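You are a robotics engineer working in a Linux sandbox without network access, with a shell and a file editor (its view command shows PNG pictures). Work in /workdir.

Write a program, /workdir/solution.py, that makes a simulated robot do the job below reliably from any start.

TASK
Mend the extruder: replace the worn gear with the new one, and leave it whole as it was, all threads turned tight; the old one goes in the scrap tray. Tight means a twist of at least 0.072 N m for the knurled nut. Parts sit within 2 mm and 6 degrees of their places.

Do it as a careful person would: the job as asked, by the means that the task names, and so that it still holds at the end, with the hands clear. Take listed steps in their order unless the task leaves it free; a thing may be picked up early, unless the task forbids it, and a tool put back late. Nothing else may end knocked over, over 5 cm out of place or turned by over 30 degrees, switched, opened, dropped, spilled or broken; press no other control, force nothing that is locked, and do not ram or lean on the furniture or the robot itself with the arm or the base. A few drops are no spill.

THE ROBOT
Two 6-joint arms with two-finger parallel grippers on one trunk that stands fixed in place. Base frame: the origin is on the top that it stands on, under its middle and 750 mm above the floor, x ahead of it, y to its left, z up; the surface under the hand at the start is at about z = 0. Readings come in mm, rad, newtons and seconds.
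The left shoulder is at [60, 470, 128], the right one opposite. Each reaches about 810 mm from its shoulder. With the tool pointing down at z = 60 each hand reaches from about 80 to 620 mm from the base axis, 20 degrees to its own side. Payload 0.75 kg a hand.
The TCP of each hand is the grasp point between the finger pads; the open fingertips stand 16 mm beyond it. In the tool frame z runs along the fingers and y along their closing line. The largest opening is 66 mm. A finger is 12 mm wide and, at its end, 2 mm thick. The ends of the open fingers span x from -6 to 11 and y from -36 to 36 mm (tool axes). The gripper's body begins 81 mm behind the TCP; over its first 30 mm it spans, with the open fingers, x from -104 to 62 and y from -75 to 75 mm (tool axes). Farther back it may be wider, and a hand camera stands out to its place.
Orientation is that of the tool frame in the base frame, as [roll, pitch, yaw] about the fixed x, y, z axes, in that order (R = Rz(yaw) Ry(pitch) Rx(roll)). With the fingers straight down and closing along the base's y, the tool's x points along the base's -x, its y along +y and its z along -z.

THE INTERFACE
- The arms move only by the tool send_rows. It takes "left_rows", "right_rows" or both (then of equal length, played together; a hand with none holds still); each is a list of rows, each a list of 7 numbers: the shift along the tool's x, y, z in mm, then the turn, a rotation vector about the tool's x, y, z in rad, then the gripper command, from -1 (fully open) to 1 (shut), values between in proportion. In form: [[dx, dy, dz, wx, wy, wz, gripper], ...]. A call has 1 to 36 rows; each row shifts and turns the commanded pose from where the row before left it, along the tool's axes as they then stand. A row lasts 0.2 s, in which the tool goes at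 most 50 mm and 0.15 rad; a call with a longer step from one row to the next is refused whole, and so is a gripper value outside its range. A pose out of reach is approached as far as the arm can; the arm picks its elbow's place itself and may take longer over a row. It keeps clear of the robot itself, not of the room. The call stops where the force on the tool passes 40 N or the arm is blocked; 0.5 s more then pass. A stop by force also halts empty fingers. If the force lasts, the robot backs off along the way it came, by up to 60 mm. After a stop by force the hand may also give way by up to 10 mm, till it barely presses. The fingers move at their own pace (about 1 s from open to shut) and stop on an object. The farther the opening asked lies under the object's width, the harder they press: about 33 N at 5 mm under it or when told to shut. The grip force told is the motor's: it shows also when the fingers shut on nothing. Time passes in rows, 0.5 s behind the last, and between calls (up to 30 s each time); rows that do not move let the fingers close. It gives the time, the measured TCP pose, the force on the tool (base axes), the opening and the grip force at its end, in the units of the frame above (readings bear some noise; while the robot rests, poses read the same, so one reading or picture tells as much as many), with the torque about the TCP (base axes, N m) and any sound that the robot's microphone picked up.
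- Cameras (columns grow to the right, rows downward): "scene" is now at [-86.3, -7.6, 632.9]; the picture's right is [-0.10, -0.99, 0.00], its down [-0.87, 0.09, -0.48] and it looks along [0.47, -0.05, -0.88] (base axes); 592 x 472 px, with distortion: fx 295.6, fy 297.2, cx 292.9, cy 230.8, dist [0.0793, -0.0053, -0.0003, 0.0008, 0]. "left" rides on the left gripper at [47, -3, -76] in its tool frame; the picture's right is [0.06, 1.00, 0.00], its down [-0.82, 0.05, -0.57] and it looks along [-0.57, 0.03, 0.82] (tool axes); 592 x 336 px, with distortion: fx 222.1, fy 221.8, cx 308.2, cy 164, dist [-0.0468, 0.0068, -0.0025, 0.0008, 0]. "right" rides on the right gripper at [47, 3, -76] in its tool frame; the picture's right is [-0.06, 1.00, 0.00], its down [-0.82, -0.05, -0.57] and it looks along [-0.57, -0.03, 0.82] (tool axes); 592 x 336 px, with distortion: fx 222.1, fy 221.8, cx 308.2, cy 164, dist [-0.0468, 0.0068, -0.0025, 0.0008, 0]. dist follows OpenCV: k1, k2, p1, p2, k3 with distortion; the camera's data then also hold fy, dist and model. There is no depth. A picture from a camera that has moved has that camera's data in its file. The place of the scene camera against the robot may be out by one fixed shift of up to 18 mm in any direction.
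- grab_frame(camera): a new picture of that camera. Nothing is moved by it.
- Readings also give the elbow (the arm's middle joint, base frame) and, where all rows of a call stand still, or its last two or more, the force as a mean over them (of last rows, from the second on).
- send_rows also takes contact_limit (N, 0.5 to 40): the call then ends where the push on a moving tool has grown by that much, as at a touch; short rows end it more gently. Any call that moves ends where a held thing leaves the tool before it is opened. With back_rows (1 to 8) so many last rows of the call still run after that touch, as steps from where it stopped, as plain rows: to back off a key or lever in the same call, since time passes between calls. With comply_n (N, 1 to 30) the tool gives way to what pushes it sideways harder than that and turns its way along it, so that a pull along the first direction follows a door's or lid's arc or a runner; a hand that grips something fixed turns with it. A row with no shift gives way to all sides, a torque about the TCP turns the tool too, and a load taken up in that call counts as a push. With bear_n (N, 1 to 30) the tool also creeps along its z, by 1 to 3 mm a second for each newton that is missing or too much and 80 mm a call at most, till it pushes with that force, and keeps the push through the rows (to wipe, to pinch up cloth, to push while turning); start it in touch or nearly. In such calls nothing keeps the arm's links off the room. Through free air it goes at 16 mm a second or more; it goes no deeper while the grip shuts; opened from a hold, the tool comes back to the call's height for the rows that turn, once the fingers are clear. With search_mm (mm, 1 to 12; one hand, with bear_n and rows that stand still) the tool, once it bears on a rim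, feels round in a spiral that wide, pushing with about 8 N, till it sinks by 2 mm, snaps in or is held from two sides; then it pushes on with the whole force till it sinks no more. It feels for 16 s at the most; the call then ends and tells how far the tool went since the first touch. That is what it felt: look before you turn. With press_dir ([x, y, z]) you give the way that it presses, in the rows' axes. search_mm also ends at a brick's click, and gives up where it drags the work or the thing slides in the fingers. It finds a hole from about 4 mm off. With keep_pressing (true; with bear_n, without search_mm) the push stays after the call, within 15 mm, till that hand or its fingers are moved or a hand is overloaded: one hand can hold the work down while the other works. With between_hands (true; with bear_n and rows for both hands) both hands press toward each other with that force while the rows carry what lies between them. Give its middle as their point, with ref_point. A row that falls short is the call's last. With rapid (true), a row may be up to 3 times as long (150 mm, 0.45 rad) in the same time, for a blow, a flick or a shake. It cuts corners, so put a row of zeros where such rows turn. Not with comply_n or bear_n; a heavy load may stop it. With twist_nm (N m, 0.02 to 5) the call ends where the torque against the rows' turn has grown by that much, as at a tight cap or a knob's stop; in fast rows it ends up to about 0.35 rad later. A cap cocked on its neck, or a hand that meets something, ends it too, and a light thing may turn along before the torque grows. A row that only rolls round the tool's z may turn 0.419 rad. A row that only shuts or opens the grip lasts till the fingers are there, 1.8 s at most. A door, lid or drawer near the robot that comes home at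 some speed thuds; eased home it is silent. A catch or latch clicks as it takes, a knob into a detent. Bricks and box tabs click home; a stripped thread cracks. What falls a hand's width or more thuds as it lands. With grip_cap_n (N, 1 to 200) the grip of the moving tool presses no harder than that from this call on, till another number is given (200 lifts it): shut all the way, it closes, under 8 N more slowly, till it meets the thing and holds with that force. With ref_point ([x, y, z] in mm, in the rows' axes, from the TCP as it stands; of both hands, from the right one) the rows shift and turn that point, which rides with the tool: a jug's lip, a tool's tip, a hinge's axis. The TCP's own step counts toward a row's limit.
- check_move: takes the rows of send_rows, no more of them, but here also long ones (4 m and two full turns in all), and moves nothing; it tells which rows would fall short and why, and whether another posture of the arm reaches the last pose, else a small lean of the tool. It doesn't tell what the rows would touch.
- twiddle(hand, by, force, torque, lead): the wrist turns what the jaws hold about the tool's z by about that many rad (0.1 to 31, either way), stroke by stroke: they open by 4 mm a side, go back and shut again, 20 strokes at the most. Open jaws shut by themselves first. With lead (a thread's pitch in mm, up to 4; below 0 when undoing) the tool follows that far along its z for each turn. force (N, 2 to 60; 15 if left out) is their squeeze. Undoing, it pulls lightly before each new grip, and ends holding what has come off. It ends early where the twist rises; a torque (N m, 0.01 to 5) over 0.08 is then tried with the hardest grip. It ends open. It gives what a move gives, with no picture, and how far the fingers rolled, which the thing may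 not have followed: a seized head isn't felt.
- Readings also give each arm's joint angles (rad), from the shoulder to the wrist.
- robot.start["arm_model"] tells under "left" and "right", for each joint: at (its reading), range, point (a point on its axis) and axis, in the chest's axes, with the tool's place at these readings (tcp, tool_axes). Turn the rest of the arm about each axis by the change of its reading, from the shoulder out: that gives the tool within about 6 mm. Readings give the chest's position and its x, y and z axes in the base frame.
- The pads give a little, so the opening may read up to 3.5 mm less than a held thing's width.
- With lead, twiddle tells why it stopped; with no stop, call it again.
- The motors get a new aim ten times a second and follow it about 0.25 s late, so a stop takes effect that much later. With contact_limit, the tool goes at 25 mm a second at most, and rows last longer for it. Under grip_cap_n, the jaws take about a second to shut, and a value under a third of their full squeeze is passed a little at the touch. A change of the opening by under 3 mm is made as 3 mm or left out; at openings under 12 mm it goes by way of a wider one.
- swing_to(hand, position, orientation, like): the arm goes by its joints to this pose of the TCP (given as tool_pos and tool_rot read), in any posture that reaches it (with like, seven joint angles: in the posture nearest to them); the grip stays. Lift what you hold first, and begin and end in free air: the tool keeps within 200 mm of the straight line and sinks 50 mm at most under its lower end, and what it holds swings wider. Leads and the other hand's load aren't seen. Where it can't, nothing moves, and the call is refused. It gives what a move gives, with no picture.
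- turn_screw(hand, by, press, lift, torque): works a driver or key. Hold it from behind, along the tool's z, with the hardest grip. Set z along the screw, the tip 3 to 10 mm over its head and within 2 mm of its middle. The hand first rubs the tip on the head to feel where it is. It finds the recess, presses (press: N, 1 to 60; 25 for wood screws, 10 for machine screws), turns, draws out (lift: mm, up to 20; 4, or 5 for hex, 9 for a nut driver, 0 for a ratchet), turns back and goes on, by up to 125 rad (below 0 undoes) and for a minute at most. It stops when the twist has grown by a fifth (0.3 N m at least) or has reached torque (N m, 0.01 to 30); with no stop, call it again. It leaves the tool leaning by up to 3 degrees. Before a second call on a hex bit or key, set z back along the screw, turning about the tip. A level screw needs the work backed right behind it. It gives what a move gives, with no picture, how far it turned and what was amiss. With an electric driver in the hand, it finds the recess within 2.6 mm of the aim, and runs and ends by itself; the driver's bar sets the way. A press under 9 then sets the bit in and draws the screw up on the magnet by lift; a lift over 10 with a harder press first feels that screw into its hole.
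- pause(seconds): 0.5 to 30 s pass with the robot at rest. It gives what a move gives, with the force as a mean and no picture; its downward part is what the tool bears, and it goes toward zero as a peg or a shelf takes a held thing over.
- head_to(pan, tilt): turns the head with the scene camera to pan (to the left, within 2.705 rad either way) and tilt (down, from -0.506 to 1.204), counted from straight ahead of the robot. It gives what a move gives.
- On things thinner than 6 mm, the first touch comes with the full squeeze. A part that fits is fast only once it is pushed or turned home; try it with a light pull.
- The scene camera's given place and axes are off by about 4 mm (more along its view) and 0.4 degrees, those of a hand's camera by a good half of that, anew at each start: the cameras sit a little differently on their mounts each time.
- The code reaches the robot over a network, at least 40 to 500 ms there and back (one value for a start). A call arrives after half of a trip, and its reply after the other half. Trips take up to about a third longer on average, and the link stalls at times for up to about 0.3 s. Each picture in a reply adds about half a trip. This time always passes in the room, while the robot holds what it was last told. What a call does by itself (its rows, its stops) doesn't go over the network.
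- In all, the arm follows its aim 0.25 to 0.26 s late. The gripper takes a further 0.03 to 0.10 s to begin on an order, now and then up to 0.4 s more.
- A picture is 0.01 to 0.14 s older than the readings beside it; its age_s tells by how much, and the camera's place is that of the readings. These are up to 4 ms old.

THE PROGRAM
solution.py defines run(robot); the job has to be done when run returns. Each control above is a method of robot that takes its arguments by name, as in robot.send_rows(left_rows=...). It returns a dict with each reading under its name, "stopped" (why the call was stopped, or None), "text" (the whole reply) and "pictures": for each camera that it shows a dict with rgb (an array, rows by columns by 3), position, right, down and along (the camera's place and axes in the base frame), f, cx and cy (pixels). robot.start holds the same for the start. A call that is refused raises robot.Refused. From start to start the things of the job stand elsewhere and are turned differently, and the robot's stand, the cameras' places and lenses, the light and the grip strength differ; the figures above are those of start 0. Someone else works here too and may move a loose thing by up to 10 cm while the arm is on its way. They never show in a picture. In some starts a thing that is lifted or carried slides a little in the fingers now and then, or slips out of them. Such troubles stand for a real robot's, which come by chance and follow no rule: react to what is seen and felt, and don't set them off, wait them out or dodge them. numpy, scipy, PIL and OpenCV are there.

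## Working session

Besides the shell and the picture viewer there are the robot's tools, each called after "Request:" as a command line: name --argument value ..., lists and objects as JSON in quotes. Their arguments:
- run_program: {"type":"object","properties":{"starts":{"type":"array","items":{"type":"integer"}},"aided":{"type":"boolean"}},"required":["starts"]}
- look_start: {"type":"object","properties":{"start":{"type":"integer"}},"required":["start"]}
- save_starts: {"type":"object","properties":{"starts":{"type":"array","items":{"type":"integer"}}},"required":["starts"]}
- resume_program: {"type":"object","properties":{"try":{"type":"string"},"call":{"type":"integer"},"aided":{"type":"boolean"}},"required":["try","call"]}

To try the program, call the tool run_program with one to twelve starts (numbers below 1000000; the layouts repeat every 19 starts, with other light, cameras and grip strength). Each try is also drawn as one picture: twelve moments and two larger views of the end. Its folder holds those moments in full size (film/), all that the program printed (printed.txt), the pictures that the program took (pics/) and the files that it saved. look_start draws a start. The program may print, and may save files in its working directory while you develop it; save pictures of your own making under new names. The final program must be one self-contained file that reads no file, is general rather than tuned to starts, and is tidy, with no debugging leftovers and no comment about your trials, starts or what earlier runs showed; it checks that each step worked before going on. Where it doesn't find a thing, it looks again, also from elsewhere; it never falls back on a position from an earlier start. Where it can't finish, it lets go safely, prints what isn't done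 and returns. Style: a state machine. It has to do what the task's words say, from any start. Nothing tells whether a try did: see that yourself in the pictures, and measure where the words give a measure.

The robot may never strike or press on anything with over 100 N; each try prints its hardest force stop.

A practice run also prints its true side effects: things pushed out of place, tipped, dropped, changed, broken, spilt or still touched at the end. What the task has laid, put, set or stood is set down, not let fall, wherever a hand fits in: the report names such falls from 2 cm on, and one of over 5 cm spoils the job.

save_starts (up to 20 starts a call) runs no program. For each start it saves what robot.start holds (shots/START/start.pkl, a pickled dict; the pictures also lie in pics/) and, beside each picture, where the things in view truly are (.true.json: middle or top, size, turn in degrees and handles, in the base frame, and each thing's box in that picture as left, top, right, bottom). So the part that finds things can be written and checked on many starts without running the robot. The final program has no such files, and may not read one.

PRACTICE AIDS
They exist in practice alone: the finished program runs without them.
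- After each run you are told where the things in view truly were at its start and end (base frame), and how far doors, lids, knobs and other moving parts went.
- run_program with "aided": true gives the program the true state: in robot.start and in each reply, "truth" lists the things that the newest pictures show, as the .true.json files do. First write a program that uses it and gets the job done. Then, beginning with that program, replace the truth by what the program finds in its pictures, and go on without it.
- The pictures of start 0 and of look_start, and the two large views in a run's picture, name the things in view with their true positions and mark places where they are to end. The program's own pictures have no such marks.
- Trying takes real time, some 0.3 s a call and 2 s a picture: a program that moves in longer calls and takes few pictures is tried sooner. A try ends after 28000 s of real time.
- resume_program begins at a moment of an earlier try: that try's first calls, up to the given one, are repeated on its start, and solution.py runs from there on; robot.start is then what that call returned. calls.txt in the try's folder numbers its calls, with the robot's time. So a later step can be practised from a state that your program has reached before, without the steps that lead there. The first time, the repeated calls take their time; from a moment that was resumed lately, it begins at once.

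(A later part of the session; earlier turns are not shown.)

```bash
cd /workdir; wc -l src/*.py dev/*.py; cat solution.py
```

```text
    88 src/a_head.py
   125 src/b_shapes.py
   239 src/c_view.py
   416 src/d_arm.py
   903 src/e_job.py
   115 dev/arm.py
    36 dev/ba0.py
    18 dev/ba1.py
    24 dev/cal1.py
    28 dev/dbg.py
    41 dev/fing.py
    44 dev/fit0.py
    23 dev/fit1.py
    22 dev/geo.py
  1771 dev/job.py
    18 dev/kin.py
    29 dev/model.py
   103 dev/p_hold.py
    15 dev/p_nut.py
    23 dev/p_pull.py
    31 dev/probe_base.py
    11 dev/show.py
   164 dev/trk.py
    24 dev/vis.py
   108 dev/wrap.py
  4419 total
import sys,os;sys.path.insert(0,'/workdir/dev')
import wrap as W
D,F='drop','fool'
FAULTS={40:[(D,0,1,0,0),(D,4,1,.4,0)],
41:[(D,2,1,0,0),(D,1,2,.5,0)],
42:[(D,3,1,0,0),(D,2,2,1,0)],
43:[(D,4,1,1,0),(D,0,2,1,0)],
44:[(D,0,1,.6,60),(D,3,2,.6,0)],
45:[(D,4,1,.3,60),(D,3,3,1,0)],
46:[(F,'fit_gear',1,4,-60,-50,0),(F,'fit_cover',1,2,20,80,40),(F,'fit_nut',1,0,-30,50,0)],
47:[(F,'take_off_cover',1,'frame',-20,70,30),(F,'scrap_gear',1,'scrap',-70,40,20)],
48:[(D,2,1,.6,50),(D,1,1,.3,0)],
49:[(D,1,1,.7,0),(D,4,1,.7,0)]}
def run(robot): W.main(robot,faults=FAULTS.get(W.number(),()))
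```

```bash
cd /workdir; cat src/a_head.py src/b_shapes.py
```

```text
"""Mends the extruder: the worn gear is swapped for the new one and goes in the scrap tray.

The job is a state machine (class Job). Each state looks, acts, checks the outcome and names
the next state. Things are found by fitting small solid models to the edges in a picture.
Lengths are in mm, angles in rad, and a pose is a 4 x 4 matrix in the base frame.
"""
from collections import Counter
from contextlib import suppress

import cv2
import numpy as np
from scipy.optimize import least_squares
from scipy.spatial.transform import Rotation


class Trouble(Exception):
    """A step did not work out; the state that it belongs to may be tried again."""


class Slipped(Trouble):
    """The part has left the fingers."""


# ---------------------------------------------------------------- poses

def turn(vector):
    return Rotation.from_rotvec(vector).as_matrix()


def rotvec(R):
    return Rotation.from_matrix(R).as_rotvec()


def pose(R=np.eye(3), p=(0, 0, 0)):
    T = np.eye(4)
    T[:3, :3], T[:3, 3] = R, p
    return T


def upright(p, yaw=0.0):
    return pose(turn([0, 0, yaw]), p)


def shift(x=0.0, y=0.0, z=0.0):
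    return pose(p=(x, y, z))


def inv(T):
    return pose(T[:3, :3].T, -T[:3, :3].T @ T[:3, 3])


def app(T, points):
    return np.asarray(points) @ T[:3, :3].T + T[:3, 3]


def yaw_of(T):
    return np.arctan2(-T[0, 1], T[1, 1])


def wrap(angle):
    return (angle + np.pi) % (2 * np.pi) - np.pi


def unit(vectors):
    return vectors / np.maximum(np.linalg.norm(vectors, axis=-1, keepdims=True), 1e-9)


def apart(a, b):
    """Distance of two points on the bench."""
    return float(np.hypot(a[0] - b[0], a[1] - b[1]))


def nudged(T, x, centre):
    """T turned by x[:3] about its own point centre, and shifted by x[3:] along its own axes."""
    R = turn(x[:3])
    return T @ pose(R, x[3:] + centre - R @ centre)


def robust_fit(residuals, x, weights, spread, reach):
    """Gauss-Newton steps on six pose numbers; spread is their prior, reach the search range in px."""
    for _ in range(3):
        r = residuals(x)
        J = np.array([(residuals(x + d) - r) / d.sum() for d in np.diag([1e-4] * 3 + [1e-2] * 3)]).T
        w = weights / (1 + (5 * r / reach) ** 2) / (reach / 3) ** 2
        x = x - np.linalg.solve(J.T @ (w[:, None] * J) + np.diag(spread ** -2.0), J.T @ (w * r) + x / spread ** 2)
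    return x


# ---------------------------------------------------------------- shapes

class Solid:
    """An upright convex prism or cylinder. Paint 'any' hides things, but gives no edges itself."""

    def __init__(self, paint, z0, z1, outline=None, disc=None, wall=None, weight=1.0):
        self.paint, self.wall, self.weight = paint, wall or paint, weight
        self.z0, self.z1, self.disc = z0, z1, disc
        if disc is not None:
            a = np.arange(20) * np.pi / 10
            outline = np.array(disc[:2]) + 1.006 * disc[2] * np.c_[np.cos(a), np.sin(a)]
        self.outline = np.array(outline, float)
        along = unit(np.roll(self.outline, -1, 0) - self.outline)
        out = np.c_[along[:, 1], -along[:, 0]]
        walls = np.c_[out, np.zeros(len(out)), -(out * self.outline).sum(1)]
        self.planes = np.vstack([walls, [0, 0, 1, -z1], [0, 0, -1, z0]])
        self.corners = np.vstack([np.c_[self.outline, np.full(len(out), z)] for z in (z0, z1)])

    def edges(self, eye):
        """Points on the edges as seen from eye, and the edges' directions there."""
        points, directions, lines = [], [], []
        if self.disc is None:
            uprights = self.outline
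            for a, b in zip(self.outline, np.roll(self.outline, -1, 0)):
                lines += [(np.r_[a, z], np.r_[b, z]) for z in (self.z0, self.z1)]
        else:
            middle, radius = np.array(self.disc[:2], float), self.disc[2]
            a = np.linspace(0, 2 * np.pi, int(10 + 3 * radius), endpoint=False)
            for z in (self.z0, self.z1):
                points.append(np.c_[middle + radius * np.c_[np.cos(a), np.sin(a)], z + 0 * a])
                directions.append(np.c_[-np.sin(a), np.cos(a), 0 * a])
            d = eye[:2] - middle
            a = np.arctan2(d[1], d[0]) + np.array([1, -1]) * np.arccos(radius / max(np.hypot(*d), radius))
            uprights = middle + radius * np.c_[np.cos(a), np.sin(a)]
        lines += [(np.r_[u, self.z0], np.r_[u, self.z1]) for u in uprights]
        for a, b in lines:
            n = max(1, int(np.linalg.norm(b - a) / 2.2))
            points.append(np.linspace(a, b, n + 2)[1:-1])
            directions.append(np.tile(unit(b - a), (n, 1)))
        return np.vstack(points), np.vstack(directions)


def box(x0, x1, y0, y1, cut=0.0):
    if not cut:
        return [[x0, y0], [x1, y0], [x1, y1], [x0, y1]]
    return [[x0 + cut, y0], [x1 - cut, y0], [x1, y0 + cut], [x1, y1 - cut],
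            [x1 - cut, y1], [x0 + cut, y1], [x0, y1 - cut], [x0, y0 + cut]]


def square(half, cut):
    return box(-half, half, -half, half, cut)


# The extruder's frame stands on the bench under the shaft, x along the foot's long side.
STUDS = (np.array([15.5, 15.5]), np.array([-15.5, -15.5]))
STUD_TIP = 91.0
SHAFT_TIP = 81.0
GEAR_SEAT = 54.0
COVER_SEAT = 73.2
NUT_SEAT = 82.2
THREAD_LENGTH = 4.5
THREAD_PITCH = 0.8
TRAY_FLOOR = 4.0


def spot_on(paint, z, x, y, radius, weight=1.0):
    return Solid(paint, z - 0.1, z + 0.05, disc=(x, y, radius), weight=weight)


def nut_shape(x=0.0, y=0.0, z=0.0):
    return [Solid('dark', z, z + 14.3, disc=(x, y, 8.5)), spot_on('ring', z + 14.3, x, y, 4.3)]


def new_gear_shape(x=0.0, y=0.0, z=0.0):
    return [Solid('brass', z + 0.5, z + 18, disc=(x, y, 8.87), wall='sheen'), spot_on('hole', z + 18, x, y, 2.7)]


def worn_gear_shape(x=0.0, y=0.0, z=0.0):
    return [Solid('grey', z + 6, z + 18, disc=(x, y, 8.9)), Solid('bright', z + 2.5, z + 6, disc=(x, y, 9.3), weight=0.5),
            Solid('grey', z, z + 2.5, disc=(x, y, 8.9), weight=0.5), spot_on('bore', z + 18, x, y, 3.0)]


def cover_shape(x=0.0, y=0.0, z=0.0):
    plate = Solid('red', z + 0.3, z + 8.8, np.array(square(20.9, 2)) + [x, y])
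    return [plate] + [spot_on('hole', z + 8.8, x + u, y + v, 2.7, 0.3) for u, v in ((0, 0), *STUDS)]


def body_shape():
    """The extruder without the parts that come off."""
    solids = [Solid('steel', 0, 10.3, box(-45, 45, -35, 35), wall='shade', weight=0.5),
              Solid('steel', 10.3, 18, square(26, 1.5), weight=0),
              Solid('steel', 18, 50.5, square(21, 4), weight=0),
              Solid('red', 50.5, 53.3, square(20.9, 1.8)),
              Solid('red', 55.8, 61.5, box(-43.2, -5.8, 22, 28.1), weight=0.5),
              Solid('bright', 56, 61, disc=(-3, 17, 6.45), weight=0.5),
              Solid('any', 53.3, 62, box(-33, -15, 3, 13), weight=0),
              Solid('any', 53.3, SHAFT_TIP, disc=(0, 0, 3.2), weight=0)]
    for x, y in STUDS:
        solids += [Solid('red', 53.3, COVER_SEAT, disc=(x, y, 4.05)),
                   Solid('bright', COVER_SEAT, STUD_TIP - 1, disc=(x, y, 2.5), weight=0.5)]
    return solids


SCRAP_SHAPE = [Solid('red', 0, 20, box(-50, 50, -45, 45, 3))]


def first_hits(solids, eye, rays):
    """For the rays eye + t * ray: the face met first (2k: top of solid k, 2k + 1: its wall, -1: none), and t."""
    face, depth = np.full(len(rays), -1), np.full(len(rays), np.inf)
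    for k, solid in enumerate(solids):
        slope = rays @ solid.planes[:, :3].T
        slope[np.abs(slope) < 1e-9] = 1e-9
        t = -(solid.planes[:, :3] @ eye + solid.planes[:, 3]) / slope
        entries = np.where(slope < 0, t, 0)
        enter, leave = entries.max(1), np.where(slope > 0, t, np.inf).min(1)
        hit = (enter < leave) & (enter < depth)
        face[hit], depth[hit] = 2 * k + (entries[hit, -2] < enter[hit]), enter[hit]
    return face, depth


def distance_to(solids, points):
    """About how far the nearest of the points stays from the solids."""
    return min((points @ solid.planes[:, :3].T + solid.planes[:, 3]).max(1).min() for solid in solids)
```

```bash
cd /workdir; cat src/c_view.py
```

```text
# ---------------------------------------------------------------- pictures

# The open part of the bench lies between its front edge, the row of equipment and the arms' feet.
BENCH_FRONT, BACK_ROW, BENCH_SIDE = -60, 300, 370

# The direction in RGB along which a paint stands out; where two meet, the later one counts.
TINTS = {paint: unit(np.array(tint, float)) for paint, tint in (
    ('bore', (-1, -1, -1)), ('dark', (-1, -1, -1)), ('ring', (2, 1, -1)), ('brass', (8, 3, -10)), ('red', (2, -1, -1)))}

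# How far a fit may stray from its guess: turns about x, y, z, then shifts.
FREE = np.array([0.1, 0.1, 1, 50, 50, 50])
LEVEL = np.array([0.004, 0.004, 1, 50, 50, 0.6])
STANDING = np.array([0.003, 0.003, 1, 50, 50, 2.0])


def ramp(values, low, high):
    return np.clip((values - low) / (high - low), 0, 1).astype(np.float32)


def bench_grid(step, z=0.0):
    """Points all over the open part of the bench."""
    x, y = np.mgrid[BENCH_FRONT:BACK_ROW:step, -BENCH_SIDE:BENCH_SIDE:step]
    return np.stack([x, y, z + 0 * x], -1).astype(float)


class View:
    """A picture and the pose of its camera; balance is the gain on each colour that makes the bench grey."""

    def __init__(self, picture, camera, balance=None):
        self.picture, self.camera = picture, camera
        self.size = np.array(picture['rgb'].shape[1::-1])
        self.hidden = np.zeros(picture['rgb'].shape[:2], np.uint8)
        self.balance = self.bench_balance() if balance is None else balance
        self.rgb = np.float32(picture['rgb'] * self.balance)
        r, g, b = self.rgb.transpose(2, 0, 1)
        light = self.rgb.max(2) / np.percentile(self.rgb.max(2), 75)
        red = ramp((r - g - np.abs(g - b)) / (r + 25), 0.2, 0.35)
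        dark = ramp(light, 0.7, 0.5) * (1 - red)
        brass = ramp((g - b) / (g + 25), 0.1, 0.22) * ramp(r / (g + 1), 0.88, 0.97) * ramp(light, 0.35, 0.5) * (1 - red)
        green = ramp((g - np.maximum(r, b)) / (g + 25), 0.08, 0.16)
        grey = ramp(light, 0.9, 0.7) * (1 - red) * (1 - green)
        self.like = {'red': red, 'dark': dark, 'grey': grey, 'brass': brass, 'ring': brass, 'green': green}

    def bench_balance(self):
        colours = self.sample(self.picture['rgb'], self.project(bench_grid(10))).reshape(-1, 3)
        value = colours.max(1)
        pale = colours[(value > 70) & (colours.min(1) > 0.6 * value)]
        bench = np.median(pale, 0) if len(pale) > 50 else np.ones(3)
        return bench[1] / bench

    def project(self, points, T=np.eye(4)):
        """Pixels of points that are given in the frame T."""
        pic, P = self.picture, app(inv(self.camera) @ T, points)
        x, y = (np.clip(P[..., k] / np.maximum(P[..., 2], 1), -2.5, 2.5) for k in (0, 1))
        k1, k2, p1, p2, k3 = pic['dist']
        r = x * x + y * y
        gain = 1 + r * (k1 + r * (k2 + r * k3))
        return np.stack([pic['f'] * (x * gain + 2 * p1 * x * y + p2 * (r + 2 * x * x)) + pic['cx'],
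                         pic['fy'] * (y * gain + p1 * (r + 2 * y * y) + 2 * p2 * x * y) + pic['cy']], -1)

    def point_at(self, pixel, z):
        """The point at height z that shows at this pixel."""
        pic = self.picture
        K = np.array([[pic['f'], 0, pic['cx']], [0, pic['fy'], pic['cy']], [0, 0, 1]])
        flat = cv2.undistortPoints(np.array([[pixel]], float), K, np.array(pic['dist'], float)).ravel()
        ray = self.camera[:3, :3] @ np.r_[flat, 1]
        return self.camera[:3, 3] + ray * (z - self.camera[2, 3]) / ray[2]

    def sample(self, image, pixels):
        pixels = pixels.astype(np.float32)
        return cv2.remap(image, pixels[..., 0], pixels[..., 1], cv2.INTER_LINEAR)

    def fill(self, image, points, T, value):
        hull = cv2.convexHull(np.int32(self.project(points, T) * 8))
        cv2.fillConvexPoly(image, hull, value, cv2.LINE_8, 3)

    def hide(self, points, T):
        """Leaves out of all fits what lies behind the hull of these points."""
        self.fill(self.hidden, points, T, 1)

    def patches(self, paint, z, smallest, largest):
        """Middles of the patches of a paint at height z over the open bench, the largest first; areas in mm^2."""
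        grid = bench_grid(2, z)
        seen = self.sample(self.like[paint] * (1 - self.hidden), self.project(grid))
        seen = cv2.morphologyEx(np.uint8(seen > 0.35), cv2.MORPH_CLOSE, np.ones((3, 3), np.uint8))
        count, labels, stats, _ = cv2.connectedComponentsWithStats(seen)
        areas = 4 * stats[:, cv2.CC_STAT_AREA]
        return [grid[labels == k].mean(0) * [1, 1, 0] for k in sorted(range(1, count), key=lambda k: -areas[k])
                if smallest < areas[k] < largest]

    def free_room(self):
        """Points on the bench, how far the bare bench or tray floor runs on round each, and which are on the tray."""
        grid = bench_grid(2)
        pixels = self.project(grid)
        shade = np.log(cv2.GaussianBlur(self.sample(self.rgb, pixels), (0, 0), 1) + 20)
        rough = np.hypot(*np.gradient(shade, axis=(0, 1))).max(2)
        other = self.like['red'] + self.like['brass'] + self.hidden
        bare = (rough < 0.045) & (self.sample(other, pixels) < 0.5) & (shade.max(2) > np.median(shade.max(2)) - 0.6)
        room = 2 * cv2.distanceTransform(np.pad(np.uint8(bare), 1), cv2.DIST_L2, 5)[1:-1, 1:-1]
        return grid, room, self.sample(self.like['green'], pixels) > 0.5

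    def is_on_tray(self, p, radius):
        a = np.arange(12) * np.pi / 6
        ring = p + radius * np.c_[np.cos(a), np.sin(a), 0 * a]
        return self.sample(self.like['green'] + self.like['red'], self.project(ring[None])).mean() > 0.5

    def roughness(self, T, radius, heights):
        """How finely striped the near side of a cylinder is at these heights."""
        eye = app(inv(T), self.camera[:3, 3])
        a = np.arctan2(eye[1], eye[0]) + np.linspace(-1, 1, 24)
        wall = np.array([np.c_[radius * np.cos(a), radius * np.sin(a), z + 0 * a] for z in heights])
        return np.abs(np.diff(np.log(self.sample(self.rgb, self.project(wall, T)).mean((0, 2)) + 5), 2)).mean()

    def borders(self, solids, T):
        """The model's visible borders between two paints: points, pixels, normals, tints and weights."""
        eye = app(inv(T), self.camera[:3, 3])
        edges = [solid.edges(eye) for solid in solids]
        owner = np.concatenate([[k] * len(points) for k, (points, _) in enumerate(edges)])
        P, along = (np.vstack(column) for column in zip(*edges))
        rays, pixels = P - eye, self.project(P, T)
        distance, across = np.linalg.norm(rays, axis=1), np.cross(along, rays)
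        weights = np.array([solid.weight for solid in solids])[owner]
        column, row = np.clip(pixels, 0, self.size - 1).astype(int).T
        keep = ((pixels > 4) & (pixels < self.size - 5)).all(1) & (self.hidden[row, column] == 0)
        keep &= (weights > 0) & (np.linalg.norm(across, axis=1) > 0.15 * distance)
        P, along, rays, pixels, distance, across, weights, owner = (
            a[keep] for a in (P, along, rays, pixels, distance, unit(across), weights, owner))
        paints = np.array([paint for solid in solids for paint in (solid.paint, solid.wall)] + ['ground'])
        keep, own, sides = np.ones(len(P), bool), np.zeros(len(P), bool), []
        for sign in (1, -1):
            near, t = first_hits(solids, eye, rays + sign * 0.15 * across)
            far, _ = first_hits(solids, eye, rays + sign * across * (1.5 * distance / self.picture['f'])[:, None])
            keep &= ((t - 1) * distance > -2.5) & ((paints[near] == paints[far]) | (paints[near] == 'shade'))
            own |= near // 2 == owner
            sides.append(paints[near])
        sides = np.array(sides)
        keep &= own & (sides[0] != sides[1]) & (sides != 'any').all(0) & ~np.isin(sides, ['shade', 'ground']).all(0)
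        tints = np.zeros((len(P), 3))
        for paint, tint in TINTS.items():
            tints[sides[0] == paint], tints[sides[1] == paint] = tint, -tint
        normals = unit(self.project(P + 0.1 * along, T) - pixels)[:, ::-1] * [1, -1]
        normals *= np.sign(((self.project(P + 0.1 * across, T) - pixels) * normals).sum(1))[:, None]
        return P[keep], pixels[keep], normals[keep], tints[keep], weights[keep]

    def edges_near(self, pixels, normals, tints, reach):
        """The best edge along each normal within reach px, and its strength from 0 to 1."""
        s = np.arange(-reach - 1, reach + 1.01, 0.5)
        profile = 0
        for aside in (-0.8, 0, 0.8):
            at = (pixels + aside * normals[:, ::-1] * [-1, 1])[:, None] + s[:, None] * normals[:, None]
            at = at.astype(np.float32)
            profile += cv2.remap(self.rgb, at[..., 0], at[..., 1], cv2.INTER_CUBIC, borderMode=cv2.BORDER_REPLICATE) / 3
        change = profile[:, 2:] - profile[:, :-2]
        slope = np.where(tints.any(1)[:, None], (change * tints[:, None]).sum(2), np.linalg.norm(change, axis=2))
        before, here, after, s = slope[:, :-2], slope[:, 1:-1], slope[:, 2:], s[2:-2]
        peak = (here >= after) & (here > before) & (here > 4)
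        merit = peak * np.sqrt(np.clip(here, 0, 80)) * np.exp(-0.5 * (s / (0.8 * reach)) ** 2)
        best, found = (np.arange(len(pixels)), merit.argmax(1)), merit.max(1) > 0
        bend = np.minimum(before[best] - 2 * here[best] + after[best], -1e-6)
        offset = np.where(found, s[best[1]] + 0.25 * (before[best] - after[best]) / bend, 0)
        return pixels + offset[:, None] * normals, found * np.sqrt(np.clip(here[best] / 25, 0, 1))

    def fit(self, solids, guess, spread, axes=np.eye(3)):
        """The pose near guess at which the model lies on the picture's edges, and the share of it that does."""
        centre, local = np.array([0, 0, max(solid.z1 for solid in solids) - 10]), guess[:3, :3].T @ axes

        def moved(x):
            return nudged(guess, np.r_[local @ x[:3], local @ x[3:]], centre)

        x, T = np.zeros(6), guess
        for reach in (6, 4, 3, 2, 2):
            P, pixels, normals, tints, weights = self.borders(solids, T)
            if len(P) < 12:
                return guess, 0.0
            seen, strength = self.edges_near(pixels, normals, tints, reach)

            def residuals(x):
                return ((self.project(P, moved(x)) - seen) * normals).sum(1)

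            x = robust_fit(residuals, x, strength * weights, spread, reach)
            T = moved(x)
        return T, float(weights[(strength > 0) & (np.abs(residuals(x)) < 0.8)].sum() / weights.sum())

    def likeness(self, solids, T):
        """How surely a small part shows at T, by sharp edges and by its colour: 1 and more is sure. Also its edges' count."""
        _, pixels, normals, tints, weights = self.borders(solids, T)
        if weights.sum() < 25:
            return 0.0, 0
        seen, strength = self.edges_near(pixels, normals, tints, 2)
        sharp = np.average((np.linalg.norm(seen - pixels, axis=1) < 0.8) * strength ** 2, weights=weights)
        inside = np.zeros_like(self.hidden)
        self.fill(inside, solids[0].corners, T, 1)
        around = cv2.dilate(inside, np.ones((9, 9), np.uint8)) - cv2.dilate(inside, np.ones((3, 3), np.uint8))
        within, without = (cv2.mean(self.like[solids[0].paint], mask & (1 - self.hidden))[0] for mask in (inside, around))
        return sharp + (within - without) / 2, weights.sum()

    def match(self, solids, guess, radius, count=1):
        """The places within radius of guess where the model's colours show best: (merit, pose) each."""
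        paints = sorted({solid.paint for solid in solids} & set(self.like))
        labels = np.zeros(self.rgb.shape[:2], np.uint8)
        for solid in sorted(solids, key=lambda solid: solid.z1):
            self.fill(labels, solid.corners, guess, paints.index(solid.paint) + 1 if solid.paint in paints else 0)
        if not labels.any():
            return []
        top = app(guess, [0, 0, max(solid.z1 for solid in solids if solid.paint in paints)])
        scale = self.picture['f'] / np.linalg.norm(top - self.camera[:3, 3])
        reach, rim = int(radius * scale) + 2, np.ones((2 * int(4 * scale) + 3,) * 2, np.uint8)
        x, y, w, h = cv2.boundingRect(cv2.dilate(labels, rim))
        merit, total = np.zeros((2 * reach + 1,) * 2, np.float32), 0
        for k, paint in enumerate(paints):
            inside = np.uint8(labels[y:y + h, x:x + w] == k + 1)
            around = cv2.dilate(inside, rim) - inside
            if inside.any() and around.any():
                stencil = np.float32(inside / inside.sum() - around / around.sum())
                seen = np.pad(self.like[paint] * (1 - self.hidden), reach)[y:y + h + 2 * reach, x:x + w + 2 * reach]
                weight = np.sqrt(inside.sum()) * (0.5 if paint == 'dark' else 1)
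                merit += weight * cv2.matchTemplate(seen, stencil, cv2.TM_CCORR)
                total += weight
        places = []
        for _ in range(count):
            _, best, _, at = cv2.minMaxLoc(merit / max(total, 1))
            there = self.point_at(self.project(top) + at - reach, top[2])
            places.append((best, pose(p=there - top) @ guess))
            cv2.circle(merit, at, len(rim), 0, -1)
        return places

    def find(self, solids, guesses, radius, spread, tries=4):
        """The best fit of the model within radius of any of the guesses: pose and share."""
        count = -(-tries // len(guesses)) if radius > 25 else 1
        places = sorted((place for guess in guesses for place in self.match(solids, guess, radius, count)),
                        key=lambda place: -place[0])
        best = guesses[0], 0.0
        for merit, T in places[:tries]:
            if merit > 0.2:
                for _, closer in self.match(solids, T, 8):
                    best = max(best, self.fit(solids, closer, spread), key=lambda fit: fit[1])
        return best
```

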